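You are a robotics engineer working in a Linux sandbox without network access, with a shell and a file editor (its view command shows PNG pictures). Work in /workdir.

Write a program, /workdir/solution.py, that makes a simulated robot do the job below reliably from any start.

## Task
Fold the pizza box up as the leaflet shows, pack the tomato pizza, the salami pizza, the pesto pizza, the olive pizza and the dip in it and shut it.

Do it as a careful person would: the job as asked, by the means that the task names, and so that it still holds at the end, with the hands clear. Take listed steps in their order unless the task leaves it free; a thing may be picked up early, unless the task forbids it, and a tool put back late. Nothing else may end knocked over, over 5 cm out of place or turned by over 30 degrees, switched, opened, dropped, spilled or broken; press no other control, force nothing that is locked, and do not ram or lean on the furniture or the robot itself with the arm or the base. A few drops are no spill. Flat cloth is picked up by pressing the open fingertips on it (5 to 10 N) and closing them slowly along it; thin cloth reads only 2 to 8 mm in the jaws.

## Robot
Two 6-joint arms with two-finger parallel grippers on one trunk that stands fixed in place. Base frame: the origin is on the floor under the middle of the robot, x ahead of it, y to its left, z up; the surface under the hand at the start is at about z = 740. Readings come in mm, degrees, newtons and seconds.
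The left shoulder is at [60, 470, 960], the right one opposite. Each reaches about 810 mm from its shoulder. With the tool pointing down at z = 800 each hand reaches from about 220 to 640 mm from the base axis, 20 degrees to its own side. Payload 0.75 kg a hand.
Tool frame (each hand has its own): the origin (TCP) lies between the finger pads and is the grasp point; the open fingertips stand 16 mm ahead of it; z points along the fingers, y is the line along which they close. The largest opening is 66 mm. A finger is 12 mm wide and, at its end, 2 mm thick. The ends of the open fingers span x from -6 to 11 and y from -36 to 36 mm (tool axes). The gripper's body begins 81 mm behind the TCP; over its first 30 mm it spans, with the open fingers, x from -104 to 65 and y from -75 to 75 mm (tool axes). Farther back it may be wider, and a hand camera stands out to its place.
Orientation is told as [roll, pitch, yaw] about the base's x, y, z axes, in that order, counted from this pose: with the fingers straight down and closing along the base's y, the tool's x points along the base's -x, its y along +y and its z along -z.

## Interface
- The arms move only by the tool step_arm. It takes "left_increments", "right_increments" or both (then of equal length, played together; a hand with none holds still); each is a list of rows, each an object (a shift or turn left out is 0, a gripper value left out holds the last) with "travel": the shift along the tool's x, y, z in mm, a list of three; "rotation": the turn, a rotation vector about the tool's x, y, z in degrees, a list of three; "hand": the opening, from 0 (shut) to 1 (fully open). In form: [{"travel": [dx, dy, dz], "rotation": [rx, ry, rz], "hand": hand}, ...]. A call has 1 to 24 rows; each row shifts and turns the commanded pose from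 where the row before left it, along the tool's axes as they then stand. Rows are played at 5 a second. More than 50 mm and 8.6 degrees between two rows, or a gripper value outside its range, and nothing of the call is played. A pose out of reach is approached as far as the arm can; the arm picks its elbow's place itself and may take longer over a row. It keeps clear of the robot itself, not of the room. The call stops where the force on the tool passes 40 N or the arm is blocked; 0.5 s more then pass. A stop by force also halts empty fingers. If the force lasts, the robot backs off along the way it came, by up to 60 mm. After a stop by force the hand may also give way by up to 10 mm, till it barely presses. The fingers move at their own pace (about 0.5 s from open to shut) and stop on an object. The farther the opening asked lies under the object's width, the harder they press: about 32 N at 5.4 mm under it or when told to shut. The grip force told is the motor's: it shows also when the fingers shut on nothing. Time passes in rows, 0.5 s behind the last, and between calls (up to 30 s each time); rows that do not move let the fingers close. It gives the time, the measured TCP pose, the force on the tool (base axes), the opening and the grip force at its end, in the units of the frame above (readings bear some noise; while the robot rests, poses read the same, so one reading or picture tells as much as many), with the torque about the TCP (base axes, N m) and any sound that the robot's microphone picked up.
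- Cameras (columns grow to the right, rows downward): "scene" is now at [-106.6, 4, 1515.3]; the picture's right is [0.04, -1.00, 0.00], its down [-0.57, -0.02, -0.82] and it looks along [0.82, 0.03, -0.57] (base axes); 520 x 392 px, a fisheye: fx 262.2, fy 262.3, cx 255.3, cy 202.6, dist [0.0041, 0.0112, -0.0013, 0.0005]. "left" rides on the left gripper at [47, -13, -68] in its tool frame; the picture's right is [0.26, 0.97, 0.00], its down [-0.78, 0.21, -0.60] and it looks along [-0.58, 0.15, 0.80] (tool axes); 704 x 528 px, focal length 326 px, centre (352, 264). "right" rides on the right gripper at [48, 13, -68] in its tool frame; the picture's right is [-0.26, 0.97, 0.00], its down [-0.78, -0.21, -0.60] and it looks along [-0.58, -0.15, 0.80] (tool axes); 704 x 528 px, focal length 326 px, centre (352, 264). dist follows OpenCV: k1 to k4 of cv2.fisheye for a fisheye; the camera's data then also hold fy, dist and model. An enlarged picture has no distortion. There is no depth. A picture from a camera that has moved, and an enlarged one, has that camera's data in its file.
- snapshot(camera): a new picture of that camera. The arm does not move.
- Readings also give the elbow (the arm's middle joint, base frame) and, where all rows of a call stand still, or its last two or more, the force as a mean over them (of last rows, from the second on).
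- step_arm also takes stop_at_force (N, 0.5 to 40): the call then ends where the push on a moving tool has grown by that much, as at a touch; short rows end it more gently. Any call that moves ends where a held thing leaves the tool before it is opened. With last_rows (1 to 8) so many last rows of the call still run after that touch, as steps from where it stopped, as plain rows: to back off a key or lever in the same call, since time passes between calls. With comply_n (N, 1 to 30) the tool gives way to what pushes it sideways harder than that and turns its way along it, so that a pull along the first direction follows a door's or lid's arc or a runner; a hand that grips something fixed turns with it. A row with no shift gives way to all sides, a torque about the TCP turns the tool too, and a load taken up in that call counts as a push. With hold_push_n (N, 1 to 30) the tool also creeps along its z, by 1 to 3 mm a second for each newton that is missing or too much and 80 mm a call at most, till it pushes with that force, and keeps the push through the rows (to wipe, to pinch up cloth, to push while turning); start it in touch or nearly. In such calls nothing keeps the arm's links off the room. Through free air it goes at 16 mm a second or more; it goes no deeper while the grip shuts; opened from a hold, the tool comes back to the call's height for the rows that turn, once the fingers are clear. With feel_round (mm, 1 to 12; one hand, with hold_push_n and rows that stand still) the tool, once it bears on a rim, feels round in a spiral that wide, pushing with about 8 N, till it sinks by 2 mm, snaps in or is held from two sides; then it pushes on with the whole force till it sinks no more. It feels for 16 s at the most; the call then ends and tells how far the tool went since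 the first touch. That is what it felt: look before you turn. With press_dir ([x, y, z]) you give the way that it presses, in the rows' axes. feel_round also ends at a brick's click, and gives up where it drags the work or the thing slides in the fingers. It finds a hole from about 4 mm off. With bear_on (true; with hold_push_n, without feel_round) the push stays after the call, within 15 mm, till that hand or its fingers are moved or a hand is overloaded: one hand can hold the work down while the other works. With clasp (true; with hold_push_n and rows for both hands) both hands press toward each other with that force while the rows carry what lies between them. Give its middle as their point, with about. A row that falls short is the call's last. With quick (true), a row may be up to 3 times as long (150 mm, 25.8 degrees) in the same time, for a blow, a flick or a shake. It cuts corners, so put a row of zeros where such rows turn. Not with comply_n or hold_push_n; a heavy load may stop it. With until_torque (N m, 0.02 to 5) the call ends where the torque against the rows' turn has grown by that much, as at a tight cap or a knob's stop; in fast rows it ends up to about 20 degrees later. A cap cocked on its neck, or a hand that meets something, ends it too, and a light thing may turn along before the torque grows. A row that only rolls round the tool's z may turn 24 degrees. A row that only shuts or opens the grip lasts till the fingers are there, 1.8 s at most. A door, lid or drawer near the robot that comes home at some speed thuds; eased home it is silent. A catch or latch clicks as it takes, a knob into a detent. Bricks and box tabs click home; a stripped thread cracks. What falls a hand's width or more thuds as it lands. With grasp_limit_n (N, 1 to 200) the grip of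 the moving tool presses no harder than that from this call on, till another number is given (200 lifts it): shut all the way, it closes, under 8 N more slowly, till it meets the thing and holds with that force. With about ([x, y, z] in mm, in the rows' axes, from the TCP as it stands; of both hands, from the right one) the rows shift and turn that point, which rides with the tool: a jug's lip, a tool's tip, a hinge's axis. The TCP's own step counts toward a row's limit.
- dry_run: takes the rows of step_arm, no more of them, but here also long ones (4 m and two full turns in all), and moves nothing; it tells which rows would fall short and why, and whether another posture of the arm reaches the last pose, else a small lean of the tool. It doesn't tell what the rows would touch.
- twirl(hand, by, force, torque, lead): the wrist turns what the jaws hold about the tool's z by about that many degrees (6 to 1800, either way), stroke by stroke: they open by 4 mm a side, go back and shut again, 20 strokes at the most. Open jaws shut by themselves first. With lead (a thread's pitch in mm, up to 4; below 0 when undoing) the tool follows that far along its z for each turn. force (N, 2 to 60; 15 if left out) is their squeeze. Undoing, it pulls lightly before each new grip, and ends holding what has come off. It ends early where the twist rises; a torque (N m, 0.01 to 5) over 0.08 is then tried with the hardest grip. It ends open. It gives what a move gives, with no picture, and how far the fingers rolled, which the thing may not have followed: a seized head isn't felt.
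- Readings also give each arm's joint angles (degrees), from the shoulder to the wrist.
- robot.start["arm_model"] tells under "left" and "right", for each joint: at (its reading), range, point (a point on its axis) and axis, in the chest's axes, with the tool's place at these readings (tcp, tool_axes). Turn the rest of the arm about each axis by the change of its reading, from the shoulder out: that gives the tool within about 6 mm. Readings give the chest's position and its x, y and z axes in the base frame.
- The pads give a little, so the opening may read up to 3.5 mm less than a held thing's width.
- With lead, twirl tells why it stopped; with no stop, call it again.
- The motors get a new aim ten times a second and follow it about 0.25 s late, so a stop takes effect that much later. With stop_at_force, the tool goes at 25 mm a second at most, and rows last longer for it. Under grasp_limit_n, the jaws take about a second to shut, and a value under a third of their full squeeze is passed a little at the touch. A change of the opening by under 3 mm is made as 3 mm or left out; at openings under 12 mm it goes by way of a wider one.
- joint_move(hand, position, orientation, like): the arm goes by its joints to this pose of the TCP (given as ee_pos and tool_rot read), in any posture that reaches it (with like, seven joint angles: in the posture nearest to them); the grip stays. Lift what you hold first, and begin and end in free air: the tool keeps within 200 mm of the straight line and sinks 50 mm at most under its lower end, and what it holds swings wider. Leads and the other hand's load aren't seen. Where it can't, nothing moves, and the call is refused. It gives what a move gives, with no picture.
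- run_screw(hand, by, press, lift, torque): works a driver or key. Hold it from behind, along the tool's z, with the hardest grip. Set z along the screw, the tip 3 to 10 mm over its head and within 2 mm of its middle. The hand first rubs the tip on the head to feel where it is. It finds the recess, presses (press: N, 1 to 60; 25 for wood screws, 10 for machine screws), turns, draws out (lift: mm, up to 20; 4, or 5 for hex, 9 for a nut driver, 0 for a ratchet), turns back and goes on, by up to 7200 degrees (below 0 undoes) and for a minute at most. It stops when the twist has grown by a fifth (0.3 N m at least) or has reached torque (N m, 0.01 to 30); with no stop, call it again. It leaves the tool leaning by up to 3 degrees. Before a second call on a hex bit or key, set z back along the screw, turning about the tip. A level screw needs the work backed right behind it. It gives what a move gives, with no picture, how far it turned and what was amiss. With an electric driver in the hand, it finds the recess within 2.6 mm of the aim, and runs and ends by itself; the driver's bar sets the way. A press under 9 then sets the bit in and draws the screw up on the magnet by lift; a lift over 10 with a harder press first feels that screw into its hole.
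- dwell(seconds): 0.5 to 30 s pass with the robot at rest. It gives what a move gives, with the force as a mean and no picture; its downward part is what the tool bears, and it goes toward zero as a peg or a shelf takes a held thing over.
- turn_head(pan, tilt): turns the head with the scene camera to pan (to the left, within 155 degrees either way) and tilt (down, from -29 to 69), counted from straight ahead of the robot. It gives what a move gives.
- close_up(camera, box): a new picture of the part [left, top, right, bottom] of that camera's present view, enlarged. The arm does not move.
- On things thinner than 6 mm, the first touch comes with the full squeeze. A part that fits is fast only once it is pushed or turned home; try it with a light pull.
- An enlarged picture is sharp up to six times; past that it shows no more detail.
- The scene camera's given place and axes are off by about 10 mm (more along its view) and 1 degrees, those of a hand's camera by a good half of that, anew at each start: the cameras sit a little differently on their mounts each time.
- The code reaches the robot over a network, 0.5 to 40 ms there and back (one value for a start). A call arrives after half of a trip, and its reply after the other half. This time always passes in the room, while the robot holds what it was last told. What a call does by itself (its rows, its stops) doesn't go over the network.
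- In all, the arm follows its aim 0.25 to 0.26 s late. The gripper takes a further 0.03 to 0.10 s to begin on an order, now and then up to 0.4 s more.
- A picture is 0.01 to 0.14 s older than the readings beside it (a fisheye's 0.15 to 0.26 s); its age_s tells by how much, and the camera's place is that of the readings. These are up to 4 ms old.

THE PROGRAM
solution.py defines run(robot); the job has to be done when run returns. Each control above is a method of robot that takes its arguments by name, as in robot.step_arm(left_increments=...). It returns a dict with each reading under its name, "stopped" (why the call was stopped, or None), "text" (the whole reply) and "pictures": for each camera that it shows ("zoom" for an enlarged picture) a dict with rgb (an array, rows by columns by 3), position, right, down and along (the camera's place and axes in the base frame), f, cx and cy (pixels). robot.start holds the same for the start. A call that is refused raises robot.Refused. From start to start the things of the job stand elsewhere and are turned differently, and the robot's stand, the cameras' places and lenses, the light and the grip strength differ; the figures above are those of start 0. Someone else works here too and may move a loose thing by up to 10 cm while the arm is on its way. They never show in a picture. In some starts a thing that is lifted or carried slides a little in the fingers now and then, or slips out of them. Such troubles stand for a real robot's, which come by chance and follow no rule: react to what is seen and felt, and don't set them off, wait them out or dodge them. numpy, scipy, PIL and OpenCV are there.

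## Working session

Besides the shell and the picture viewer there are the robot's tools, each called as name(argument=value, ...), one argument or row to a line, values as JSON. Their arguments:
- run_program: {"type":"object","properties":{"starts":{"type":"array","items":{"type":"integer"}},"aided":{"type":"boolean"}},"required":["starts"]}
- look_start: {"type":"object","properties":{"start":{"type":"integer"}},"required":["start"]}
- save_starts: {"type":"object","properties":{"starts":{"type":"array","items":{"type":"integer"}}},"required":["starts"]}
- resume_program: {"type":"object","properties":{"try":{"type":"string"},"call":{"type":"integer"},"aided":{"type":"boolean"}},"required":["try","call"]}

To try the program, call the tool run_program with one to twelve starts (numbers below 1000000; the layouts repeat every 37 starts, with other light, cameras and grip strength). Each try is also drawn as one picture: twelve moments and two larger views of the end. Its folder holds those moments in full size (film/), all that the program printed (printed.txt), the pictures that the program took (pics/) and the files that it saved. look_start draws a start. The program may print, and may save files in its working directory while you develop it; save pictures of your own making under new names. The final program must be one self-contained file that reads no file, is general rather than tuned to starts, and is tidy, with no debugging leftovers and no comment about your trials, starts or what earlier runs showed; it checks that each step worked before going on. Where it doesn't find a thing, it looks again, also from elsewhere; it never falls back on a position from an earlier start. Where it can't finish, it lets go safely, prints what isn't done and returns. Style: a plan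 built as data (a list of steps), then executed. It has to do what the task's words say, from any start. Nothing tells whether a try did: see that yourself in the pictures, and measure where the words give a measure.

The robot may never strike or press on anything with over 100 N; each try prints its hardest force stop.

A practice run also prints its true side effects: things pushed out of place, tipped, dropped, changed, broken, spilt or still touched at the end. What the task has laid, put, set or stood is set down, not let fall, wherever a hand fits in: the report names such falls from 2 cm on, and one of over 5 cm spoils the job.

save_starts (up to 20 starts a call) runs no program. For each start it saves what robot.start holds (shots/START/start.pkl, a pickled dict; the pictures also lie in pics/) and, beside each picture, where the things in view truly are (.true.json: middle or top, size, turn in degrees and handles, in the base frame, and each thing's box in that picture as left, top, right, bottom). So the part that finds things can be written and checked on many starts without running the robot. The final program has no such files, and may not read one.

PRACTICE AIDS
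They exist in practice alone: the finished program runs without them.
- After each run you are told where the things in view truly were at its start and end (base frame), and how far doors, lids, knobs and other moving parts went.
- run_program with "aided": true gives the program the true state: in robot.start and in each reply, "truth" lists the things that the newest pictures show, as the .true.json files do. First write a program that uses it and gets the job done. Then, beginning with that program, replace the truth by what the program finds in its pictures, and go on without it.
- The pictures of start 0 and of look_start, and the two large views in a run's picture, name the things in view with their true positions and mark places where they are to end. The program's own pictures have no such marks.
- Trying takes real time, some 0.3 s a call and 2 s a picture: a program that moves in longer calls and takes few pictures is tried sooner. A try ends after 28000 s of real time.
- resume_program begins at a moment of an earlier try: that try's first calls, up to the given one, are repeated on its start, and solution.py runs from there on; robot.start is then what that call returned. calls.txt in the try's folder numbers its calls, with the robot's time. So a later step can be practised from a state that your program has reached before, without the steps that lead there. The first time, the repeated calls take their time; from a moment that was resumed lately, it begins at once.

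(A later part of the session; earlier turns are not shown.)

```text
start 43: the program ran to its end; ended at 1702 s after 1004 calls; force stops 0; side effects: none; picture: runs/112_start43/film.png
truly, at the start (base frame, mm): pizza box middle [316.0, -44.0, 741.0], turned 19.0 degrees; tomato pizza middle [569.0, 228.0, 759.0], turned -92.0 degrees; pizza box inside top [315.0, -42.0, 743.0], turned 19.0 degrees; salami pizza middle [560.0, 130.0, 759.0], turned -97.0 degrees; pesto pizza middle [551.0, 32.0, 759.0], turned -93.0 degrees; olive pizza middle [542.0, -65.0, 759.0], turned -98.0 degrees; dip middle [534.0, -156.0, 763.0], turned -95.0 degrees; pizza box front wall middle [355.0, -154.0, 741.0], turned to -0.0 degrees (shut 90.0, open 0.0); pizza box wall top middle [364.0, -181.0, 741.0], turned to -0.0 degrees (shut 90.0, open 0.0); pizza box inner wall middle [373.0, -207.0, 741.0], turned to 0.0 degrees (shut 90.0, open 0.0); pizza box right front ear middle [460.0, -118.0, 741.0], turned to -0.0 degrees (shut 90.0, open 0.0); pizza box left front ear middle [250.0, -192.0, 741.0], turned to -0.0 degrees (shut 90.0, open 0.0); pizza box right side middle [421.0, -7.0, 741.0], turned to 0.0 degrees (shut 90.0, open 0.0); pizza box left side middle [210.0, -81.0, 741.0], turned to 0.0 degrees (shut 90.0, open 0.0); pizza box right lid wing middle [335.0, 208.0, 741.0], turned to 0.0 degrees (shut 90.0, open 0.0); pizza box right back ear middle [382.0, 103.0, 741.0], turned to 0.0 degrees (shut 90.0, open 0.0)
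truly, at the end (base frame, mm): pizza box middle [339.0, -34.0, 741.0], turned 3.0 degrees; battery barrel middle [298.0, -447.0, 783.0], turned -90.0 degrees; microphone handle middle [418.0, -457.0, 792.0], turned -90.0 degrees; pizza box wall top middle [343.0, -122.0, 792.0], turned to 82.9 degrees (shut 90.0, open 0.0); slim battery middle [298.0, -499.0, 769.0], turned 180.0 degrees; cell holder middle [298.0, -487.0, 753.0], turned -90.0 degrees; pizza box front wall middle [343.0, -126.0, 767.0], turned to 89.5 degrees (shut 90.0, open 0.0); pizza box left front ear middle [286.0, -125.0, 767.0], turned to 89.6 degrees (shut 90.0, open 0.0); pizza box inner wall middle [343.0, -119.0, 768.0], turned to 96.2 degrees (shut 90.0, open 0.0); pizza box lid flap middle [343.0, -114.0, 764.0], turned to 85.2 degrees (shut 90.0, open 0.0); slim battery middle [298.0, -539.0, 769.0], turned 180.0 degrees; six-sided ring middle [448.0, -542.0, 744.0], turned -90.0 degrees; pizza box lid middle [338.0, -27.0, 788.0], turned to 94.6 degrees (shut 90.0, open 0.0); pizza box left side middle [252.0, -38.0, 767.0], turned to 89.6 degrees (shut 90.0, open 0.0); pizza box left lid wing middle [257.0, -34.0, 769.0], turned to 91.5 degrees (shut 90.0, open 0.0); pizza box right side middle [425.0, -29.0, 767.0], turned to 89.6 degrees (shut 90.0, open 0.0)
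truly, parts that move: pizza box front wall turns from 90 (shut) to 0 (open) degrees: -0 at the start, -0.1 to 90.6 on the way, 89.5 at the end; pizza box wall top turns from 90 (shut) to 0 (open) degrees: -0 at the start, -0.1 to 83.1 on the way, 82.9 at the end; pizza box inner wall turns from 90 (shut) to 0 (open) degrees: 0 at the start, 0 to 122.7 on the way, 96.2 at the end; pizza box right front ear turns from 90 (shut) to 0 (open) degrees: -0 at the start, -29.4 to 152.6 on the way, 89.6 at the end; pizza box left front ear turns from 90 (shut) to 0 (open) degrees: -0 at the start, -47.4 to 151.9 on the way, 89.6 at the end; pizza box right side turns from 90 (shut) to 0 (open) degrees: 0 at the start, 0 to 148.8 on the way, 89.6 at the end; pizza box left side turns from 90 (shut) to 0 (open) degrees: 0 at the start, 0 to 151.5 on the way, 89.6 at the end; pizza box right lid wing turns from 90 (shut) to 0 (open) degrees: 0 at the start, 0 to 155.4 on the way, 90.9 at the end
MB 195 calls 1004 first not done: None

start 44: the program ran to its end; ended at 1590 s after 939 calls; force stops 1, the hardest at 45 N; side effects: none; picture: runs/112_start44/film.png
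truly, at the start (base frame, mm): pizza box middle [296.0, -101.0, 741.0], turned 14.0 degrees; tomato pizza middle [525.0, 266.0, 759.0], turned -84.0 degrees; pizza box inside top [296.0, -100.0, 743.0], turned 14.0 degrees; salami pizza middle [530.0, 168.0, 759.0], turned -89.0 degrees; pesto pizza middle [535.0, 70.0, 759.0], turned -85.0 degrees; olive pizza middle [540.0, -28.0, 759.0], turned -90.0 degrees; dip middle [544.0, -118.0, 763.0], turned -87.0 degrees; pizza box right side middle [405.0, -74.0, 741.0], turned to 0.0 degrees (shut 90.0, open 0.0); pizza box right lid wing middle [339.0, 148.0, 741.0], turned to 0.0 degrees (shut 90.0, open 0.0); pizza box front wall middle [325.0, -215.0, 741.0], turned to -0.0 degrees (shut 90.0, open 0.0); pizza box right front ear middle [433.0, -188.0, 741.0], turned to -0.0 degrees (shut 90.0, open 0.0); pizza box wall top middle [332.0, -242.0, 741.0], turned to -0.0 degrees (shut 90.0, open 0.0); pizza box back wall middle [268.0, 12.0, 741.0], turned to -0.0 degrees (shut 90.0, open 0.0); pizza box right back ear middle [376.0, 38.0, 741.0], turned to 0.0 degrees (shut 90.0, open 0.0); pizza box inner wall middle [339.0, -269.0, 741.0], turned to 0.0 degrees (shut 90.0, open 0.0); pizza box lid middle [241.0, 120.0, 741.0], turned to 0.0 degrees (shut 90.0, open 0.0)
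truly, at the end (base frame, mm): pizza box middle [336.0, -38.0, 741.0], turned 3.0 degrees; battery barrel middle [298.0, -447.0, 783.0], turned -90.0 degrees; microphone handle middle [418.0, -457.0, 792.0], turned -90.0 degrees; pizza box wall top middle [341.0, -126.0, 792.0], turned to 86.4 degrees (shut 90.0, open 0.0); slim battery middle [298.0, -499.0, 769.0], turned 180.0 degrees; pizza box front wall middle [341.0, -129.0, 767.0], turned to 89.4 degrees (shut 90.0, open 0.0); cell holder middle [298.0, -487.0, 753.0], turned -90.0 degrees; pizza box left front ear middle [284.0, -129.0, 766.0], turned to 89.6 degrees (shut 90.0, open 0.0); pizza box inner wall middle [341.0, -122.0, 767.0], turned to 92.8 degrees (shut 90.0, open 0.0); pizza box lid flap middle [340.0, -118.0, 764.0], turned to 85.2 degrees (shut 90.0, open 0.0); slim battery middle [298.0, -539.0, 769.0], turned 180.0 degrees; six-sided ring middle [448.0, -542.0, 744.0], turned -90.0 degrees; pizza box lid middle [335.0, -30.0, 788.0], turned to 94.5 degrees (shut 90.0, open 0.0); pizza box left side middle [249.0, -42.0, 767.0], turned to 90.1 degrees (shut 90.0, open 0.0); pizza box left lid wing middle [255.0, -38.0, 769.0], turned to 93.4 degrees (shut 90.0, open 0.0); pizza box right side middle [422.0, -33.0, 767.0], turned to 89.8 degrees (shut 90.0, open 0.0)
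truly, parts that move: pizza box right side turns from 90 (shut) to 0 (open) degrees: 0 at the start, 0 to 152.8 on the way, 89.8 at the end; pizza box right lid wing turns from 90 (shut) to 0 (open) degrees: 0 at the start, 0 to 156.7 on the way, 92.8 at the end; pizza box front wall turns from 90 (shut) to 0 (open) degrees: -0 at the start, -0.9 to 90.5 on the way, 89.4 at the end; pizza box right front ear turns from 90 (shut) to 0 (open) degrees: -0 at the start, -51 to 152.5 on the way, 89.6 at the end; pizza box wall top turns from 90 (shut) to 0 (open) degrees: -0 at the start, -0.1 to 95.2 on the way, 86.4 at the end; pizza box back wall turns from 90 (shut) to 0 (open) degrees: -0 at the start, -0.1 to 90.5 on the way, 87.6 at the end; pizza box right back ear turns from 90 (shut) to 0 (open) degrees: 0 at the start, -50.9 to 153.2 on the way, 89.5 at the end; pizza box inner wall turns from 90 (shut) to 0 (open) degrees: 0 at the start, 0 to 108.9 on the way, 92.8 at the end
raise the far side: stopped in row 2 (right hand): the force on the tool passed its limit at 45 N (the readings are from after the stop); the commanded pose is now the measured one
MB 197 calls 939 first not done: None

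start 47: the program ran to its end; ended at 1610 s after 975 calls; force stops 0; side effects: none; picture: runs/112_start47/film.png
truly, at the start (base frame, mm): pizza box middle [301.0, -15.0, 741.0], turned 29.0 degrees; tomato pizza middle [522.0, 266.0, 759.0], turned -82.0 degrees; pizza box inside top [301.0, -13.0, 743.0], turned 29.0 degrees; salami pizza middle [531.0, 169.0, 759.0], turned -87.0 degrees; pesto pizza middle [539.0, 71.0, 759.0], turned -83.0 degrees; olive pizza middle [547.0, -27.0, 759.0], turned -88.0 degrees; dip middle [555.0, -117.0, 763.0], turned -85.0 degrees; pizza box inner wall middle [385.0, -166.0, 741.0], turned to -0.0 degrees (shut 90.0, open 0.0); pizza box wall top middle [372.0, -142.0, 741.0], turned to -0.0 degrees (shut 90.0, open 0.0); pizza box front wall middle [358.0, -117.0, 741.0], turned to -0.0 degrees (shut 90.0, open 0.0); pizza box right front ear middle [456.0, -64.0, 741.0], turned to -0.0 degrees (shut 90.0, open 0.0); pizza box left front ear middle [261.0, -172.0, 741.0], turned to -0.0 degrees (shut 90.0, open 0.0); microphone handle middle [418.0, -407.0, 792.0], turned -90.0 degrees; pizza box right side middle [399.0, 39.0, 741.0], turned to 0.0 degrees (shut 90.0, open 0.0); pizza box left side middle [204.0, -69.0, 741.0], turned to 0.0 degrees (shut 90.0, open 0.0); pizza box right lid wing middle [278.0, 237.0, 741.0], turned to 0.0 degrees (shut 90.0, open 0.0)
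truly, at the end (base frame, mm): pizza box middle [338.0, -37.0, 741.0], turned 1.0 degrees; battery barrel middle [298.0, -397.0, 783.0], turned -90.0 degrees; microphone handle middle [418.0, -407.0, 792.0], turned -90.0 degrees; slim battery middle [298.0, -449.0, 769.0], turned 180.0 degrees; cell holder middle [298.0, -437.0, 753.0], turned -90.0 degrees; pizza box wall top middle [339.0, -126.0, 792.0], turned to 83.5 degrees (shut 90.0, open 0.0); pizza box front wall middle [340.0, -129.0, 767.0], turned to 89.5 degrees (shut 90.0, open 0.0); pizza box inner wall middle [339.0, -122.0, 768.0], turned to 95.6 degrees (shut 90.0, open 0.0); pizza box left front ear middle [282.0, -127.0, 766.0], turned to 89.6 degrees (shut 90.0, open 0.0); pizza box lid flap middle [339.0, -118.0, 764.0], turned to 85.2 degrees (shut 90.0, open 0.0); six-sided ring middle [448.0, -492.0, 744.0], turned -90.0 degrees; pizza box lid middle [337.0, -30.0, 788.0], turned to 94.5 degrees (shut 90.0, open 0.0); pizza box left side middle [251.0, -39.0, 767.0], turned to 90.3 degrees (shut 90.0, open 0.0); pizza box left lid wing middle [255.0, -35.0, 769.0], turned to 88.0 degrees (shut 90.0, open 0.0); pizza box right side middle [424.0, -36.0, 767.0], turned to 89.6 degrees (shut 90.0, open 0.0); pizza box right lid wing middle [418.0, -31.0, 769.0], turned to 95.1 degrees (shut 90.0, open 0.0)
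truly, parts that move: pizza box inner wall turns from 90 (shut) to 0 (open) degrees: -0 at the start, -0 to 126.1 on the way, 95.6 at the end; pizza box wall top turns from 90 (shut) to 0 (open) degrees: -0 at the start, -0.1 to 85.2 on the way, 83.5 at the end; pizza box front wall turns from 90 (shut) to 0 (open) degrees: -0 at the start, -0.5 to 90.6 on the way, 89.5 at the end; pizza box right front ear turns from 90 (shut) to 0 (open) degrees: -0 at the start, -45.6 to 152.8 on the way, 89.6 at the end; pizza box left front ear turns from 90 (shut) to 0 (open) degrees: -0 at the start, -45.9 to 152.3 on the way, 89.6 at the end; pizza box right side turns from 90 (shut) to 0 (open) degrees: 0 at the start, 0 to 151.3 on the way, 89.6 at the end; pizza box left side turns from 90 (shut) to 0 (open) degrees: 0 at the start, 0 to 151.7 on the way, 90.3 at the end; pizza box right lid wing turns from 90 (shut) to 0 (open) degrees: 0 at the start, 0 to 167 on the way, 95.1 at the end
MB 189 calls 975 first not done: None

start 49: the program ran to its end; ended at 1587 s after 930 calls; force stops 0; side effects: none; picture: runs/112_start49/film.png
truly, at the start (base frame, mm): pizza box middle [314.0, -48.0, 741.0], turned 16.0 degrees; tomato pizza middle [555.0, -228.0, 759.0], turned 88.0 degrees; pizza box inside top [314.0, -47.0, 743.0], turned 16.0 degrees; salami pizza middle [563.0, -131.0, 759.0], turned 83.0 degrees; pesto pizza middle [571.0, -33.0, 759.0], turned 87.0 degrees; olive pizza middle [579.0, 65.0, 759.0], turned 82.0 degrees; dip middle [586.0, 155.0, 763.0], turned 85.0 degrees; pizza box inner wall middle [361.0, -215.0, 741.0], turned to 0.0 degrees (shut 90.0, open 0.0); pizza box wall top middle [353.0, -188.0, 741.0],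 turned to -0.0 degrees (shut 90.0, open 0.0); pizza box front wall middle [346.0, -161.0, 741.0], turned to -0.0 degrees (shut 90.0, open 0.0); microphone handle middle [418.0, -407.0, 792.0], turned -90.0 degrees; battery barrel middle [298.0, -397.0, 783.0], turned -90.0 degrees; pizza box right front ear middle [453.0, -131.0, 741.0], turned to -0.0 degrees (shut 90.0, open 0.0); pizza box left front ear middle [238.0, -192.0, 741.0], turned to -0.0 degrees (shut 90.0, open 0.0); pizza box back wall middle [283.0, 64.0, 741.0], turned to -0.0 degrees (shut 90.0, open 0.0); pizza box lid middle [253.0, 171.0, 741.0], turned to 0.0 degrees (shut 90.0, open 0.0)
truly, at the end (base frame, mm): pizza box middle [335.0, -28.0, 741.0], turned 5.0 degrees; battery barrel middle [298.0, -397.0, 783.0], turned -90.0 degrees; microphone handle middle [418.0, -407.0, 792.0], turned -90.0 degrees; cell holder middle [298.0, -437.0, 753.0], turned -90.0 degrees; pizza box wall top middle [342.0, -116.0, 792.0], turned to 84.8 degrees (shut 90.0, open 0.0); pizza box front wall middle [342.0, -120.0, 767.0], turned to 89.4 degrees (shut 90.0, open 0.0); pizza box left front ear middle [285.0, -121.0, 767.0], turned to 89.6 degrees (shut 90.0, open 0.0); pizza box inner wall middle [342.0, -112.0, 767.0], turned to 94.3 degrees (shut 90.0, open 0.0); pizza box lid flap middle [341.0, -108.0, 764.0], turned to 85.2 degrees (shut 90.0, open 0.0); six-sided ring middle [448.0, -492.0, 744.0], turned -90.0 degrees; pizza box lid middle [335.0, -21.0, 788.0], turned to 94.6 degrees (shut 90.0, open 0.0); pizza box left side middle [249.0, -35.0, 767.0], turned to 89.6 degrees (shut 90.0, open 0.0); pizza box left lid wing middle [254.0, -30.0, 769.0], turned to 91.6 degrees (shut 90.0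, open 0.0); pizza box right side middle [421.0, -21.0, 767.0], turned to 89.6 degrees (shut 90.0, open 0.0); pizza box right lid wing middle [416.0, -17.0, 769.0], turned to 90.3 degrees (shut 90.0, open 0.0); microphone dock middle [378.0, -607.0, 755.0], turned -90.0 degrees
truly, parts that move: pizza box inner wall turns from 90 (shut) to 0 (open) degrees: 0 at the start, 0 to 133 on the way, 94.3 at the end; pizza box wall top turns from 90 (shut) to 0 (open) degrees: -0 at the start, -0.1 to 85.1 on the way, 84.8 at the end; pizza box front wall turns from 90 (shut) to 0 (open) degrees: -0 at the start, -0.1 to 90.6 on the way, 89.4 at the end; pizza box right front ear turns from 90 (shut) to 0 (open) degrees: -0 at the start, -37.7 to 153.4 on the way, 89.6 at the end; pizza box left front ear turns from 90 (shut) to 0 (open) degrees: -0 at the start, -50 to 152.4 on the way, 89.6 at the end; pizza box back wall turns from 90 (shut) to 0 (open) degrees: -0 at the start, -0.2 to 90.5 on the way, 87.6 at the end; pizza box lid turns from 90 (shut) to 0 (open) degrees: 0 at the start, -1.1 to 94.6 on the way, 94.6 at the end; pizza box lid flap turns from 90 (shut) to 0 (open) degrees: 0 at the start, -0.1 to 101.6 on the way, 85.2 at the end
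MB 193 calls 930 first not done: None

start 51: the program ran to its end; ended at 506 s after 354 calls; force stops 3, the hardest at 46 N; side effects: none; picture: runs/112_start51/film.png
truly, at the start (base frame, mm): pizza box middle [337.0, 64.0, 741.0], turned 6.0 degrees; tomato pizza middle [621.0, 228.0, 759.0], turned -91.0 degrees; pizza box inside top [337.0, 66.0, 743.0], turned 6.0 degrees; salami pizza middle [614.0, 130.0, 759.0], turned -96.0 degrees; pesto pizza middle [607.0, 33.0, 759.0], turned -92.0 degrees; olive pizza middle [601.0, -65.0, 759.0], turned -97.0 degrees; dip middle [595.0, -156.0, 763.0], turned -94.0 degrees; pizza box inner wall middle [356.0, -108.0, 741.0], turned to -0.0 degrees (shut 90.0, open 0.0); pizza box wall top middle [353.0, -80.0, 741.0], turned to -0.0 degrees (shut 90.0, open 0.0); pizza box front wall middle [350.0, -52.0, 741.0], turned to -0.0 degrees (shut 90.0, open 0.0); pizza box left front ear middle [239.0, -65.0, 741.0], turned to -0.0 degrees (shut 90.0, open 0.0); pizza box back wall middle [324.0, 180.0, 741.0], turned to -0.0 degrees (shut 90.0, open 0.0); pizza box left back ear middle [213.0, 167.0, 741.0], turned to 0.0 degrees (shut 90.0, open 0.0); pizza box right front ear middle [461.0, -40.0, 741.0], turned to -0.0 degrees (shut 90.0, open 0.0); pizza box right back ear middle [435.0, 192.0, 741.0], turned to 0.0 degrees (shut 90.0, open 0.0); pizza box left side middle [226.0, 51.0, 741.0], turned to 0.0 degrees (shut 90.0, open 0.0)
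truly, at the end (base frame, mm): pizza box middle [402.0, -232.0, 749.0], turned -1.0 degrees; tomato pizza middle [666.0, 217.0, 759.0], turned -93.0 degrees; pizza box inside top [402.0, -230.0, 750.0], turned -1.0 degrees; salami pizza middle [655.0, 120.0, 759.0], turned -95.0 degrees; pesto pizza middle [646.0, 22.0, 759.0], turned -91.0 degrees; olive pizza middle [638.0, -75.0, 759.0], turned -96.0 degrees; dip middle [631.0, -165.0, 763.0], turned -94.0 degrees; pizza box left front ear middle [304.0, -346.0, 780.0], turned to -0.1 degrees (shut 90.0, open 0.0); pizza box left side middle [305.0, -229.0, 772.0], turned to 66.5 degrees (shut 90.0, open 0.0); pizza box front wall middle [401.0, -348.0, 758.0], turned to 2.0 degrees (shut 90.0, open 0.0); pizza box wall top middle [400.0, -376.0, 761.0], turned to 2.4 degrees (shut 90.0, open 0.0); pizza box inner wall middle [400.0, -404.0, 766.0], turned to 2.2 degrees (shut 90.0, open 0.0); battery barrel middle [348.0, -448.0, 783.0], turned -90.0 degrees; pizza box right front ear middle [497.0, -348.0, 780.0], turned to -0.1 degrees (shut 90.0, open 0.0); microphone handle middle [468.0, -457.0, 792.0], turned -91.0 degrees; pizza box right side middle [498.0, -231.0, 772.0], turned to 66.2 degrees (shut 90.0, open 0.0)
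truly, parts that move: pizza box inner wall turns from 90 (shut) to 0 (open) degrees: -0 at the start, -0 to 2.2 on the way, 2.2 at the end; pizza box wall top turns from 90 (shut) to 0 (open) degrees: -0 at the start, -0.1 to 2.4 on the way, 2.4 at the end; pizza box front wall turns from 90 (shut) to 0 (open) degrees: -0 at the start, -0 to 2 on the way, 2 at the end; pizza box left front ear turns from 90 (shut) to 0 (open) degrees: -0 at the start, -0.1 to -0 on the way, -0.1 at the end; pizza box back wall turns from 90 (shut) to 0 (open) degrees: -0 at the start, -0 to 1.9 on the way, 1.9 at the end; pizza box left back ear turns from 90 (shut) to 0 (open) degrees: 0 at the start, -1.3 to 0 on the way, -0.6 at the end; pizza box right front ear turns from 90 (shut) to 0 (open) degrees: -0 at the start, -0.1 to -0 on the way, -0.1 at the end; pizza box right back ear turns from 90 (shut) to 0 (open) degrees: 0 at the start, 0 to 0 on the way, 0 at the end
raise the near side: stopped in row 1 (right hand): the force on the tool passed its limit at 45 N (the readings are from after the stop); the commanded pose is now the measured one
raise the near side: stopped in row 2 (right hand): the force on the tool passed its limit at 46 N (the readings are from after the stop); the commanded pose is now the measured one
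raise the near side: stopped in row 2 (right hand): the force on the tool passed its limit at 46 N (the readings are from after the stop); the commanded pose is now the measured one
square the far side: stopped in row 16 (right hand): the arm was blocked; the commanded pose is now the measured one
square the far side: the box is not to be seen
MB 206 calls 354 first not done: square the far side

start 55: the program ran to its end; ended at 987 s after 590 calls; force stops 1, the hardest at 41 N; side effects: none; picture: runs/112_start55/film.png
truly, at the start (base frame, mm): pizza box middle [325.0, -169.0, 741.0], turned 18.0 degrees; tomato pizza middle [518.0, 45.0, 759.0], turned -83.0 degrees; pizza box inside top [324.0, -168.0, 743.0], turned 18.0 degrees; salami pizza middle [525.0, -52.0, 759.0], turned -88.0 degrees; pesto pizza middle [532.0, -150.0, 759.0], turned -84.0 degrees; olive pizza middle [539.0, -248.0, 759.0], turned -89.0 degrees; dip middle [546.0, -338.0, 763.0], turned -86.0 degrees; pizza box wall top middle [370.0, -307.0, 741.0], turned to -0.0 degrees (shut 90.0, open 0.0); pizza box inner wall middle [378.0, -334.0, 741.0], turned to 0.0 degrees (shut 90.0, open 0.0); pizza box front wall middle [361.0, -280.0, 741.0], turned to -0.0 degrees (shut 90.0, open 0.0); pizza box right front ear middle [467.0, -246.0, 741.0], turned to -0.0 degrees (shut 90.0, open 0.0); pizza box left front ear middle [255.0, -316.0, 741.0], turned to -0.0 degrees (shut 90.0, open 0.0); microphone handle middle [418.0, -557.0, 792.0], turned -90.0 degrees; pizza box right side middle [431.0, -134.0, 741.0], turned to 0.0 degrees (shut 90.0, open 0.0); pizza box left side middle [218.0, -204.0, 741.0], turned to 0.0 degrees (shut 90.0, open 0.0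); battery barrel middle [298.0, -547.0, 783.0], turned -90.0 degrees
truly, at the end (base frame, mm): pizza box middle [379.0, -29.0, 741.0], turned -3.0 degrees; tomato pizza middle [518.0, 45.0, 759.0], turned -83.0 degrees; pizza box inside top [379.0, -27.0, 743.0], turned -3.0 degrees; salami pizza middle [525.0, -52.0, 759.0], turned -88.0 degrees; pesto pizza middle [532.0, -150.0, 759.0], turned -84.0 degrees; olive pizza middle [539.0, -248.0, 759.0], turned -89.0 degrees; dip middle [546.0, -338.0, 763.0], turned -86.0 degrees; pizza box inner wall middle [371.0, -202.0, 742.0], turned to 0.1 degrees (shut 90.0, open 0.0); pizza box wall top middle [372.0, -174.0, 742.0], turned to -0.1 degrees (shut 90.0, open 0.0); pizza box left front ear middle [309.0, -115.0, 774.0], turned to 89.3 degrees (shut 90.0, open 0.0); pizza box front wall middle [374.0, -146.0, 742.0], turned to 0.0 degrees (shut 90.0, open 0.0); pizza box right front ear middle [434.0, -120.0, 769.0], turned to 89.2 degrees (shut 90.0, open 0.0); pizza box lid flap middle [395.0, 306.0, 742.0], turned to 0.0 degrees (shut 90.0, open 0.0); battery barrel middle [298.0, -547.0, 783.0], turned -90.0 degrees; microphone handle middle [418.0, -557.0, 792.0], turned -90.0 degrees; pizza box left lid wing middle [289.0, 207.0, 742.0], turned to 0.1 degrees (shut 90.0, open 0.0)
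truly, parts that move: pizza box wall top turns from 90 (shut) to 0 (open) degrees: -0 at the start, -0.1 to 0.2 on the way, -0.1 at the end; pizza box inner wall turns from 90 (shut) to 0 (open) degrees: 0 at the start, 0 to 0.1 on the way, 0.1 at the end; pizza box front wall turns from 90 (shut) to 0 (open) degrees: -0 at the start, -0 to 0.7 on the way, 0 at the end; pizza box right front ear turns from 90 (shut) to 0 (open) degrees: -0 at the start, -29.4 to 152.2 on the way, 89.2 at the end; pizza box left front ear turns from 90 (shut) to 0 (open) degrees: -0 at the start, -39.9 to 152.1 on the way, 89.3 at the end; pizza box right side turns from 90 (shut) to 0 (open) degrees: 0 at the start, 0 to 148.9 on the way, 85.7 at the end; pizza box left side turns from 90 (shut) to 0 (open) degrees: 0 at the start, 0 to 149.6 on the way, 71.8 at the end; pizza box lid flap turns from 90 (shut) to 0 (open) degrees: 0 at the start, 0 to 0 on the way, 0 at the end
raise the near side: stopped in row 4 (right hand): the force on the tool passed its limit at 41 N (the readings are from after the stop); the commanded pose is now the measured one
fold in the near back ear: left hand out of reach, approached as far as the arm can: row 12 (row 12: the arm would meet the other arm; short by 4.0 mm and 6.0 degrees)
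fold in the near back ear: the near back ear is not in the fingers
fold in the near back ear: the near back ear is not in the fingers
fold in the near back ear: the near back ear is not in the fingers
MB 178 calls 590 first not done: fold in the near back ear

start 56: the program ran to its end; ended at 1575 s after 936 calls; force stops 1, the hardest at 40 N; side effects: none; picture: runs/112_start56/film.png
truly, at the start (base frame, mm): pizza box middle [331.0, -119.0, 741.0], turned 13.0 degrees; tomato pizza middle [536.0, 141.0, 759.0], turned -84.0 degrees; pizza box inside top [331.0, -118.0, 743.0], turned 13.0 degrees; salami pizza middle [541.0, 43.0, 759.0], turned -89.0 degrees; pesto pizza middle [546.0, -55.0, 759.0], turned -85.0 degrees; olive pizza middle [550.0, -153.0, 759.0], turned -90.0 degrees; dip middle [555.0, -244.0, 763.0], turned -87.0 degrees; pizza box front wall middle [357.0, -233.0, 741.0], turned to -0.0 degrees (shut 90.0, open 0.0); pizza box wall top middle [363.0, -261.0, 741.0], turned to -0.0 degrees (shut 90.0, open 0.0); pizza box inner wall middle [369.0, -288.0, 741.0], turned to 0.0 degrees (shut 90.0, open 0.0); pizza box right lid wing middle [380.0, 129.0, 741.0], turned to 0.0 degrees (shut 90.0, open 0.0); pizza box lid middle [282.0, 104.0, 741.0], turned to 0.0 degrees (shut 90.0, open 0.0); pizza box left front ear middle [248.0, -258.0, 741.0], turned to -0.0 degrees (shut 90.0, open 0.0); pizza box right back ear middle [415.0, 18.0, 741.0], turned to 0.0 degrees (shut 90.0, open 0.0); pizza box back wall middle [306.0, -5.0, 741.0], turned to -0.0 degrees (shut 90.0, open 0.0); pizza box right front ear middle [466.0, -210.0, 741.0], turned to -0.0 degrees (shut 90.0, open 0.0)
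truly, at the end (base frame, mm): pizza box middle [340.0, -33.0, 741.0], turned 4.0 degrees; pizza box wall top middle [346.0, -121.0, 792.0], turned to 85.3 degrees (shut 90.0, open 0.0); battery barrel middle [298.0, -497.0, 783.0], turned -90.0 degrees; pizza box front wall middle [346.0, -125.0, 767.0], turned to 89.4 degrees (shut 90.0, open 0.0); pizza box left front ear middle [288.0, -125.0, 767.0], turned to 89.6 degrees (shut 90.0, open 0.0); microphone handle middle [418.0, -507.0, 792.0], turned -90.0 degrees; pizza box inner wall middle [345.0, -118.0, 767.0], turned to 93.8 degrees (shut 90.0, open 0.0); pizza box lid flap middle [345.0, -113.0, 764.0], turned to 85.2 degrees (shut 90.0, open 0.0); cell holder middle [298.0, -537.0, 753.0], turned -90.0 degrees; slim battery middle [298.0, -549.0, 769.0], turned 180.0 degrees; pizza box lid middle [339.0, -26.0, 788.0], turned to 94.6 degrees (shut 90.0, open 0.0); slim battery middle [298.0, -589.0, 769.0], turned 180.0 degrees; pizza box left side middle [253.0, -39.0, 767.0], turned to 89.6 degrees (shut 90.0, open 0.0); pizza box left lid wing middle [258.0, -34.0, 769.0], turned to 91.4 degrees (shut 90.0, open 0.0); pizza box right side middle [426.0, -27.0, 767.0], turned to 89.6 degrees (shut 90.0, open 0.0); pizza box right lid wing middle [420.0, -23.0, 769.0], turned to 92.2 degrees (shut 90.0, open 0.0)
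truly, parts that move: pizza box front wall turns from 90 (shut) to 0 (open) degrees: -0 at the start, -0.1 to 90.5 on the way, 89.4 at the end; pizza box wall top turns from 90 (shut) to 0 (open) degrees: -0 at the start, -0.1 to 93.1 on the way, 85.3 at the end; pizza box inner wall turns from 90 (shut) to 0 (open) degrees: 0 at the start, 0 to 108 on the way, 93.8 at the end; pizza box right lid wing turns from 90 (shut) to 0 (open) degrees: 0 at the start, -0.2 to 155.6 on the way, 92.2 at the end; pizza box lid turns from 90 (shut) to 0 (open) degrees: 0 at the start, -1.1 to 94.6 on the way, 94.6 at the end; pizza box left front ear turns from 90 (shut) to 0 (open) degrees: -0 at the start, -27.8 to 152 on the way, 89.6 at the end; pizza box right back ear turns from 90 (shut) to 0 (open) degrees: 0 at the start, -46.8 to 152.4 on the way, 89.7 at the end; pizza box back wall turns from 90 (shut) to 0 (open) degrees: -0 at the start, -0.2 to 90.5 on the way, 87.6 at the end
square the near side: stopped in row 5 (right hand): the force on the tool passed its limit at 40 N (the readings are from after the stop); the commanded pose is now the measured one
MB 188 calls 936 first not done: None
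```

```bash
cd /workdir; grep "RESULT" runs/112_start51/log.txt | cut -c1-100; sed -n '/ATTEMPT square the far/,$p' runs/112_start51/log.txt | cut -c1-190 | head -40
```

```text
68 ==== RESULT 0 find the blank and learn ok t177
106 ==== RESULT 68 raise the far side fs=18(18)  t267
126 ==== RESULT 106 raise the far side fs=31(32)  t307
156 ==== RESULT 126 raise the far side fs=47(46)  t359
175 ==== RESULT 156 raise the far side fs=67(67) ok t399
233 ==== RESULT 175 raise the near side ns=19(18)  t525
261 ==== RESULT 233 raise the near side ns=32(35)  t574
285 ==== RESULT 261 raise the near side ns=34(37)  t612
307 ==== RESULT 285 raise the near side ns=34(38)  t652
321 ==== RESULT 307 raise the near side ns=70(69) ok t685
321 ==== ATTEMPT square the far side fs=66 ns=69 box418,-9,741,12,0
322 travel r:e[-60.1  35.4 -22.9] F[-5. -3.  1.] w12.3 g31.6 bw=-2 ns=108 nbe=-1 box470,-83,750,-5,4 tom666,217,759,-93,0 sal655,120,759,-95,0 pes646,22,759,-91,0 oli638,-75,759,-96,0 dip631
323 travel l:e[-0.4  0.6 -0.7] F[ 3. -2.  1.] w66.1 g0.0 box470,-82,750,-5,4 
324 withdraw l:e[-0.5  0.6 -0.8] F[ 2. -2.  1.] w66.1 g0.0  
326 withdraw l:e[-0.6  0.2 -1. ] F[ 0.  0. -1.] w66.1 g0.1 dip631,-165,763,-94,0 
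327 travel r:e[-6.3  3.6 -4.3] F[ 3.  3. -0.] w1.7 g31.8 bw=-12 ns=68 box402,-252,819,-4,25 
328 withdraw r:e[-6.9  1.3 -4.1] F[ 3.  2. -0.] w65.5 g0.1 fw=2 wt=2 iw=2 bw=-1 ns=66 box402,-232,749,-1,4 
330 withdraw r:e[ 0.1  0.7 -0.8] F[ 0. -0. -2.] w65.5 g0.1  
338 turn_head  
344 turn_head  
347 turn_head  
353 turn_head  
354 END fw=2 wt=2 iw=2 bw=-1 fs=66 ns=66 box402,-232,749,-1,4
```

```bash
cd /workdir && sed -n '/RESULT.*fold in the near front/,$p' runs/112_start55/log.txt | grep -v "^[0-9]* \(withdraw\|settle\)" | cut -c1-170 | head -70; sed -n 345,490p src/e_folding.py
```

```text
479 ==== RESULT 459 fold in the near front e ns=90(89) nfe=91(89) ok t1227
479 ==== ATTEMPT fold in the far back ear fs=87 ffe=89 fbe=-12 ns=89 nfe=89 nbe=-18 box371,-24,742,3,0
480 travel r:e[-0.6  0.6 -1.3] F[-2. -3. -0.] w0.0 g17.6  
481 LOOK [368.5 -26.3 740. ] 2.5 d[-2.5 -2.3] -0.5 m422/0 rms0.30
482 pin r:e[-2.4 -0.5 -0.7] F[-1. -2. 16.] w0.0 g16.8 box371,-24,741,3,0 
483 travel l:e[-1.3  1.5 -2.9] F[-5.  4.  0.] w23.8 g0.1  
484 bend l:e[-0.7  1.1 -0.8] F[ 1. -0.  1.] w23.8 g0.1  
485 bend l:e[-0.3  0.5 -2.2] F[-1.  1.  3.] w2.0 g22.8 fs=86 fbe=-12 
486 bend l:e[-1.4  0.7 -1.9] F[-6.  6.  1.] w2.0 g23.5 fbe=151 box371,-24,741,4,0 
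487 bend  
488 bend l:e[-0.5 -0.   0.9] F[ 4. -5. -2.] w17.9 g0.1 fbe=89 
489 bend l:e[-0.1  0.2  0.1] F[-1.  0. -2.] w17.9 g0.0  
490 unpin r:e[-0.4  1.2 -0.3] F[-0. -0. -2.] w0.0 g17.4 box370,-24,742,3,0 
491 travel l:e[ 0.1 -0.8  0.8] F[ 3. -2.  0.] w17.9 g0.1  
493 travel r:e[-1.1  0.6  0. ] F[ 3.  2. -0.] w0.0 g17.7  
497 LOOK [367.5 -26.4 740. ] 2.6 d[-2.5 -2.4] -0.4 m907/0 rms0.42 fs=85.1(86) fbe=88.2(89)
497 ==== RESULT 479 fold in the far back ear fs=85(86) fbe=88(89) ok t1298
497 ==== ATTEMPT fold in the near back ear fs=86 ffe=89 fbe=89 ns=89 nfe=89 nbe=-18 box370,-24,742,3,0
498 travel r:e[-0.5  0.4 -0.3] F[-3. -2.  0.] w0.0 g18.2  
499 travel l:e[-0.   0.2 -0.1] F[-1.  2.  1.] w0.0 g17.9  
500 LOOK [367.7 -26.5 740. ] 2.6 d[-2.3 -2.5] -0.4 m401/0 rms0.31
501 drag l:e[-0.9  0.2 -0.4] F[ 1. -2. 18.] w0.0 g18.3 r:e[-1.8  0.  -0.9] F[ 0. -1. 17.] w0.0 g18.2  
502 drag l:e[-2.3 -0.3  0.3] F[-11.   4.  21.] w0.0 g17.6 r:e[-0.2 -1.4  0. ] F[ 8.  2. 12.] w0.0 g17.8 box369,-30,742,-2,0 
503 drag l:e[-0.7  0.  -0.1] F[-0.  0. -3.] w0.0 g17.9 r:e[-0.9 -0.2 -0.4] F[ 0. -1. -2.] w0.0 g18.2  
504 travel l:e[-0.8  0.4 -0.1] F[-0. -1. -2.] w0.0 g17.2  
506 travel r:e[-2.   1.  -0.1] F[ 2.  2. -1.] w0.0 g17.6  
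510 LOOK [366.4 -32.6 740. ] -2.5 d[-2.6 -2.6] -0.5 m817/0 rms0.44
511 travel r:e[-0.6  0.  -0.7] F[-2. -2.  1.] w0.0 g17.8  
512 LOOK [366.6 -32.4 740. ] -2.5 d[-2.4 -2.4] -0.5 m397/0 rms0.31
513 pin r:e[-0.9  0.2 -0.7] F[ 0. -1. 18.] w0.0 g18.7 box369,-30,741,-2,0 
514 travel l:e[ 25.3 112.8  74.2] F[-2.  2. -0.] w23.8 g0.1  
515 travel l:e[ 0.6  1.1 -1.7] F[-2.  3.  1.] w23.8 g0.1  
516 bend l:e[ 0.6  0.3 -0.7] F[-1.  0.  1.] w23.8 g0.1  
517 bend l:e[ 0.1  0.9 -2.1] F[-1.  1.  5.] w2.0 g22.7 nbe=-16 
518 bend l:e[22.5 50.9 -1.3] F[-2.  4. -0.] w2.0 g23.5 nbe=70 
519 bend l:e[ 3.8  1.7 -1.7] F[-2.  4. -0.] w2.0 g23.1 nbe=146 
520 back_out l:e[-2.1  1.8 -8.8] F[ 1.  1. -3.] w65.9 g0.1 ns=72 nbe=76 
521 back_out r:e[-0.7  2.3  0.2] F[ 2.  3. -2.] w0.0 g18.5 box369,-30,742,-2,0 
522 travel l:e[ 2.4 -2.9 -1.8] F[ 3. -2. -1.] w65.9 g0.1  
526 travel r:e[-1.7  1.9  0.4] F[ 3.  2. -1.] w0.0 g18.8  
530 LOOK [366.6 -32.2 740. ] -2.5 d[-2.4 -2.2] -0.5 m831/0 rms0.42 ns=72.4(72) nbe=2.0(76)
530 ==== RESULT 497 fold in the near back ea ns=72(72) nbe=2(76)  t1402
530 ==== ATTEMPT fold in the near back ear fs=86 ffe=89 fbe=89 ns=72 nfe=89 nbe=76 box369,-30,742,-2,0
531 travel r:e[-0.5  0.5  0. ] F[-2. -2.  0.] w0.0 g16.1  
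532 travel l:e[-0.7  0.5 -1.2] F[-2.  1.  1.] w0.0 g17.8  
533 LOOK [366.8 -32.1 740. ] -2.5 d[-2.2 -2.1] -0.5 m355/0 rms0.31 nbe=2.0(76)
534 drag l:e[-0.7 -0.1 -0.4] F[-2.  0. 18.] w0.0 g18.1 r:e[-1.6 -0.  -0.7] F[-0. -2.  9.] w0.0 g16.8  
535 drag l:e[-1.6  0.2 -0.1] F[-12.   4.  21.] w0.0 g17.8 r:e[-0.3 -0.6 -0.3] F[-8. -3. 17.] w0.0 g16.5 box378,-30,742,-3,0 
536 drag l:e[-0.6 -0.5 -0.8] F[-0.  0. -1.] w0.0 g18.0 r:e[-1.6  1.   0.3] F[ 0. -0. -2.] w0.0 g16.7 box379,-30,742,-3,0 
537 travel l:e[-0.2  0.5  0. ] F[-0. -0. -2.] w0.0 g17.6  
539 travel r:e[-2.6  1.3  0.3] F[2. 2. 0.] w0.0 g16.8  
543 LOOK [375.8 -32.3 740. ] -3.6 d[-3.2 -2.3] -0.6 m803/0 rms0.45 nbe=2.0(76)
544 travel r:e[-0.3 -0.  -0.5] F[-1. -4.  2.] w0.0 g16.7  
545 LOOK [376.2 -32.4 740. ] -3.5 d[-2.8 -2.4] -0.5 m377/0 rms0.31 nbe=2.0(76)
546 pin r:e[ 0.1 -0.7 -0.6] F[ 1. -0. 17.] w0.0 g16.4 box379,-30,741,-3,0 
547 travel l:e[-1.6  1.  -0.1] F[-1.  3.  0.] w24.6 g0.0  
548 bend l:e[-1.1  1.2  0. ] F[-1.  3.  1.] w24.6 g0.0  
550 bend l:e[-0.1 -1.  -0.2] F[ 1. -1.  1.] w0.0 g11.0  
551 back_out l:e[-0.2  0.2 -0.6] F[ 1.  1. -2.] w0.0 g11.1  
552 back_out r:e[-1.3  1.6  1. ] F[ 2.  3. -2.] w0.0 g16.8 box379,-30,742,-3,0 
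553 travel l:e[-0.8 -0.   0.4] F[-0.  0. -2.] w0.0 g10.9  
555 travel r:e[-1.2  1.1  0.7] F[ 2.  2. -1.] w0.0 g16.3  
559 LOOK [376.1 -32.2 740. ] -3.5 d[-2.9 -2.2] -0.5 m832/0 rms0.47 ns=72.4(72) nbe=2.0(76)
559 ==== RESULT 530 fold in the near back ea ns=72(72) nbe=2(76)  t1476
559 ==== ATTEMPT fold in the near back ear fs=86 ffe=89 fbe=89 ns=72 nfe=89 nbe=76 box379,-30,742,-3,0
560 travel r:e[-0.4 -1.2 -0.6] F[-2. -3. -0.] w0.0 g17.3  
561 LOOK [376.3 -32.1 740. ] -3.5 d[-2.7 -2.1] -0.5 m386/0 rms0.32 nfe=91.8(89) nbe=2.0(76)
562 pin r:e[-1.6 -0.9 -0.6] F[-2. -4. 17.] w0.0 g18.3 box379,-30,741,-3,0 
563 travel l:e[ 0.7  0.9 -0.6] F[-2.  3.  1.] w23.8 g0.2  
564 bend l:e[-0.   0.8  0.6] F[-2.  2.  1.] w23.8 g0.1  
    return max(options, key=lambda at: min(cell.ease(hand, [back(at(angles[0]), 50), *map(at, angles)], 24), 12))


def ear_poses(cell, side, end):
    """The hand for an ear, and its poses as it holds the ear from above."""
    hand, name = 'right' if end == 'front' else 'left', f'{side} {end} ear'
    su, sv = 1 if side == 'far' else -1, -1 if end == 'front' else 1
    now, wall = cell.box.angles[name], cell.box.angles[side + ' side']

    def at(grip, angle):
        return cell.box.folded({name: angle, side + ' side': np.interp(angle, [now, now + 30], [wall, min(wall, 89)])}).panels()[name] @ grip

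    grips = [tool_at(axes(-su * EX, face * EZ), [su * 122.5, sv * 130.3, 1.5]) for face in (1, -1)]
    return hand, easiest(cell, hand, [partial(at, grip) for grip in grips], span(now, 155, 30))


def ear_needs(side, end, cell):
    hand, at = ear_poses(cell, side, end)
    return [(hand, [at(a) for a in span(cell.box.angles[f'{side} {end} ear'], 155, 45)], 10)]


def fold_ear(side, end, cell):
    name = f'{side} {end} ear'
    hand, at = ear_poses(cell, side, end)
    top = overbend(cell, name, 152, 90.5, 165)
    pin(cell, OTHER[hand], *(((0, 60), 25) if end == 'front' else ((0, -30), 20)))
    bend(cell, hand, at, name, top, 20)
    cell.notes[name] = top
    unpin(cell, OTHER[hand])


# ---------------------------------------------------------------------------- the double front wall

def inner_wall_point(front, bent, r):
    """The inner wall's outer face, r from its crease, in the frame of the front wall's crease.

    Of the angle by which it is bent, the stiff crease before the wall's top takes little, till the ears lever it over.
    """
    top = np.interp(bent, [18, 70, 150, 180], [0, 19, 25, 55])
    return [0, 1.5] + 50.1 * ray(front) + 6.6 * ray(front + top) + r * ray(front + bent) + 1.5 * ray(front + bent - 90)


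def raising_needs(cell):
    fold = Fold(cell, FRONT_WALL)
    return [('right', [fold.by_lifter(-48, OPEN, 118, 15), fold.by_lifter(-48, OPEN, 30, 70)], OPEN)]


def raise_front_wall(cell):
    """A fingertip goes under the lifted inner wall and carries it up, and the front wall with it."""
    fold, bent = Fold(cell, FRONT_WALL), angle_of(INNER_WALL, cell) + 3
    at = partial(fold.by_lifter, -48, OPEN)
    pin(cell, 'left', (0, 50), 22)
    cell.travel('right', at(118, 70), OPEN)
    cell.move('right', [at(118, 15), at(112, 5)], mm=12, within=1.5)
    cell.move('right', [at(86, 4)], mm=8)
    points = [inner_wall_point(a, bent, 22 + 6 * max(1 - a / 30, 0)) for a in span(0, 92, 6)]
    for i in range(0, len(points), 4):
        fold.play([Row(at(*p), None, fold.push(2, 0)) for p in points[i:i + 4]])
    cell.wait(3)
    cell.move('right', [at(30, 70), at(100, 40), at(125, 70)])
    cell.box = cell.box.folded({'front wall': 48})
    unpin(cell, 'left')


ROLLING = FRONT_WALL._replace(u=-42)
ON_RIDGE = tool_at(leaning('left', 62), [50, -87, 56.5], (2.5, 5.5, 8.5))


def astride(cell, inner, outer, aside=0):
    """The row that has one fingertip at `inner` and the other as near to `outer` as the hand's opening and tilt allow."""
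    tilt = float(np.clip(atand(inner[1] - outer[1], max(outer[0] - inner[0], 1)), -2, 47))
    width = min((outer[0] - inner[0]) / cosd(tilt), OPEN)
    return Row(Fold(cell, ROLLING).by_lifter(-tilt, width, *(inner + width * ray(-tilt)), aside), width, ZERO)


def pushing_up(cell, front, bent):
    """The front wall is pushed up by the inner wall while that is nearly straight, and else by its own face."""
    if bent < 70:
        return astride(cell, inner_wall_point(front, bent + 4, 35), [np.interp(front, [34, 70, 90], [112, 72, 25]), 36])
    outer = [0, 1.5] + 36 * ray(front) + 2 * ray(front - 90)
    return astride(cell, outer + OPEN * ray(133), outer)


def rolling(cell, bent):
    """One fingertip bears on the inner wall and the other backs the standing front wall."""
    outside = np.interp(bent, [27, 55, 90, 150], [25, 8, 3, 1.5])
    return astride(cell, inner_wall_point(90, bent, 32), [outside, 36], np.interp(bent, [120, 175], [0, 25]))


def rolling_needs(cell):
    rows = [pushing_up(cell, 35, 25)] + [rolling(cell, bent) for bent in (30, 90, 130, 180)]
    return [('right', [row.pose for row in rows], 40), ('left', [cell.box.frame @ ON_RIDGE], 0)]


def locked(cell):
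    """Both tabs have clicked and the wall has stayed up."""
    return cell.clicks >= 2 and cell.box.angles['front wall'] > 84


def press_tabs(cell, clamp):
    """The left hand bears on the wall's top, while the right holds both walls together and strokes them downward."""
    ridge, way = cell.box.frame @ ON_RIDGE, cell.box.frame[:3, :3] @ [0, 0.12, -1]
    cell.travel('left', up(ridge, 25), 0)
    cell.move('left', [up(ridge, 7)], within=1.5)
    for push in (22, 26, 28, 28):
        cell.play({'left': [Row(ridge, None, 10 * way)] * 2})
        cell.play({'right': [Row(clamp, 0, -4 * EZ)] * 4}, squeeze=26)
        cell.play({'right': [Row(clamp, 0, -6 * EZ)] * 2}, squeeze=8)
        cell.play({'left': [Row(ridge, None, push * way)] * 2})
        cell.play({'right': [Row(up(clamp, -dz), 0, -9 * EZ) for dz in span(2, 13, 1.5)]}, squeeze=8)
        cell.wait(2)
        if cell.clicks >= 2:
            break
        cell.play({'left': [Row(ridge, None, 10 * way)], 'right': [Row(up(clamp, -dz), 14, ZERO) for dz in (13, 13, 6, 0)]}, squeeze=200)
    cell.play({'left': [Row(ridge, None, 12 * way)]})


def lock_front_wall(cell):
    """Rolls the inner wall over the ears and presses its tabs into their slots. If they don't take, it is let up gently."""
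    def roll(rows):
        for i in range(0, len(rows), 5):
            cell.play({'right': rows[i:i + 5]}, squeeze=15)

    front, bent = cell.box.angles['front wall'], angle_of(INNER_WALL, cell)
    if front < 84:
        cell.clicks = 0
    pin(cell, 'left', (-30, 50), 22)
    rows = [pushing_up(cell, angle, bent) for angle in span(min(front, 90) - 14, 90, 6)]
    rows += [rolling(cell, angle) for angle in span(min(bent + 4, 65), 180, 6)]
    clamp = rows[-1].pose
    cell.travel('right', back(rows[0].pose, 55), rows[0].width)
    cell.move('right', [rows[0].pose])
    roll(rows[1:] + [Row(clamp, 0, -4 * EZ)] * 2)
    if cell.arms['right'].width > 22:
        raise Trouble('the inner wall has not gone down')
    cell.box = cell.box.folded({'front wall': 90, 'wall top': 83, 'inner wall': 97})
    unpin(cell, 'left')
    press_tabs(cell, clamp)
    if cell.clicks >= 2:
        cell.felt = INNER_WALL.creases
        cell.play({'right': [Row(up(clamp, -10), 26, ZERO)] * 3}, squeeze=200)
    else:
        roll([rolling(cell, angle) for angle in span(170, 90, 8)] + [pushing_up(cell, angle, 90) for angle in span(90, 35, 8)])
    cell.move('right', [back(cell.arms['right'].goal, 70)])
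    unpin(cell, 'left')
```

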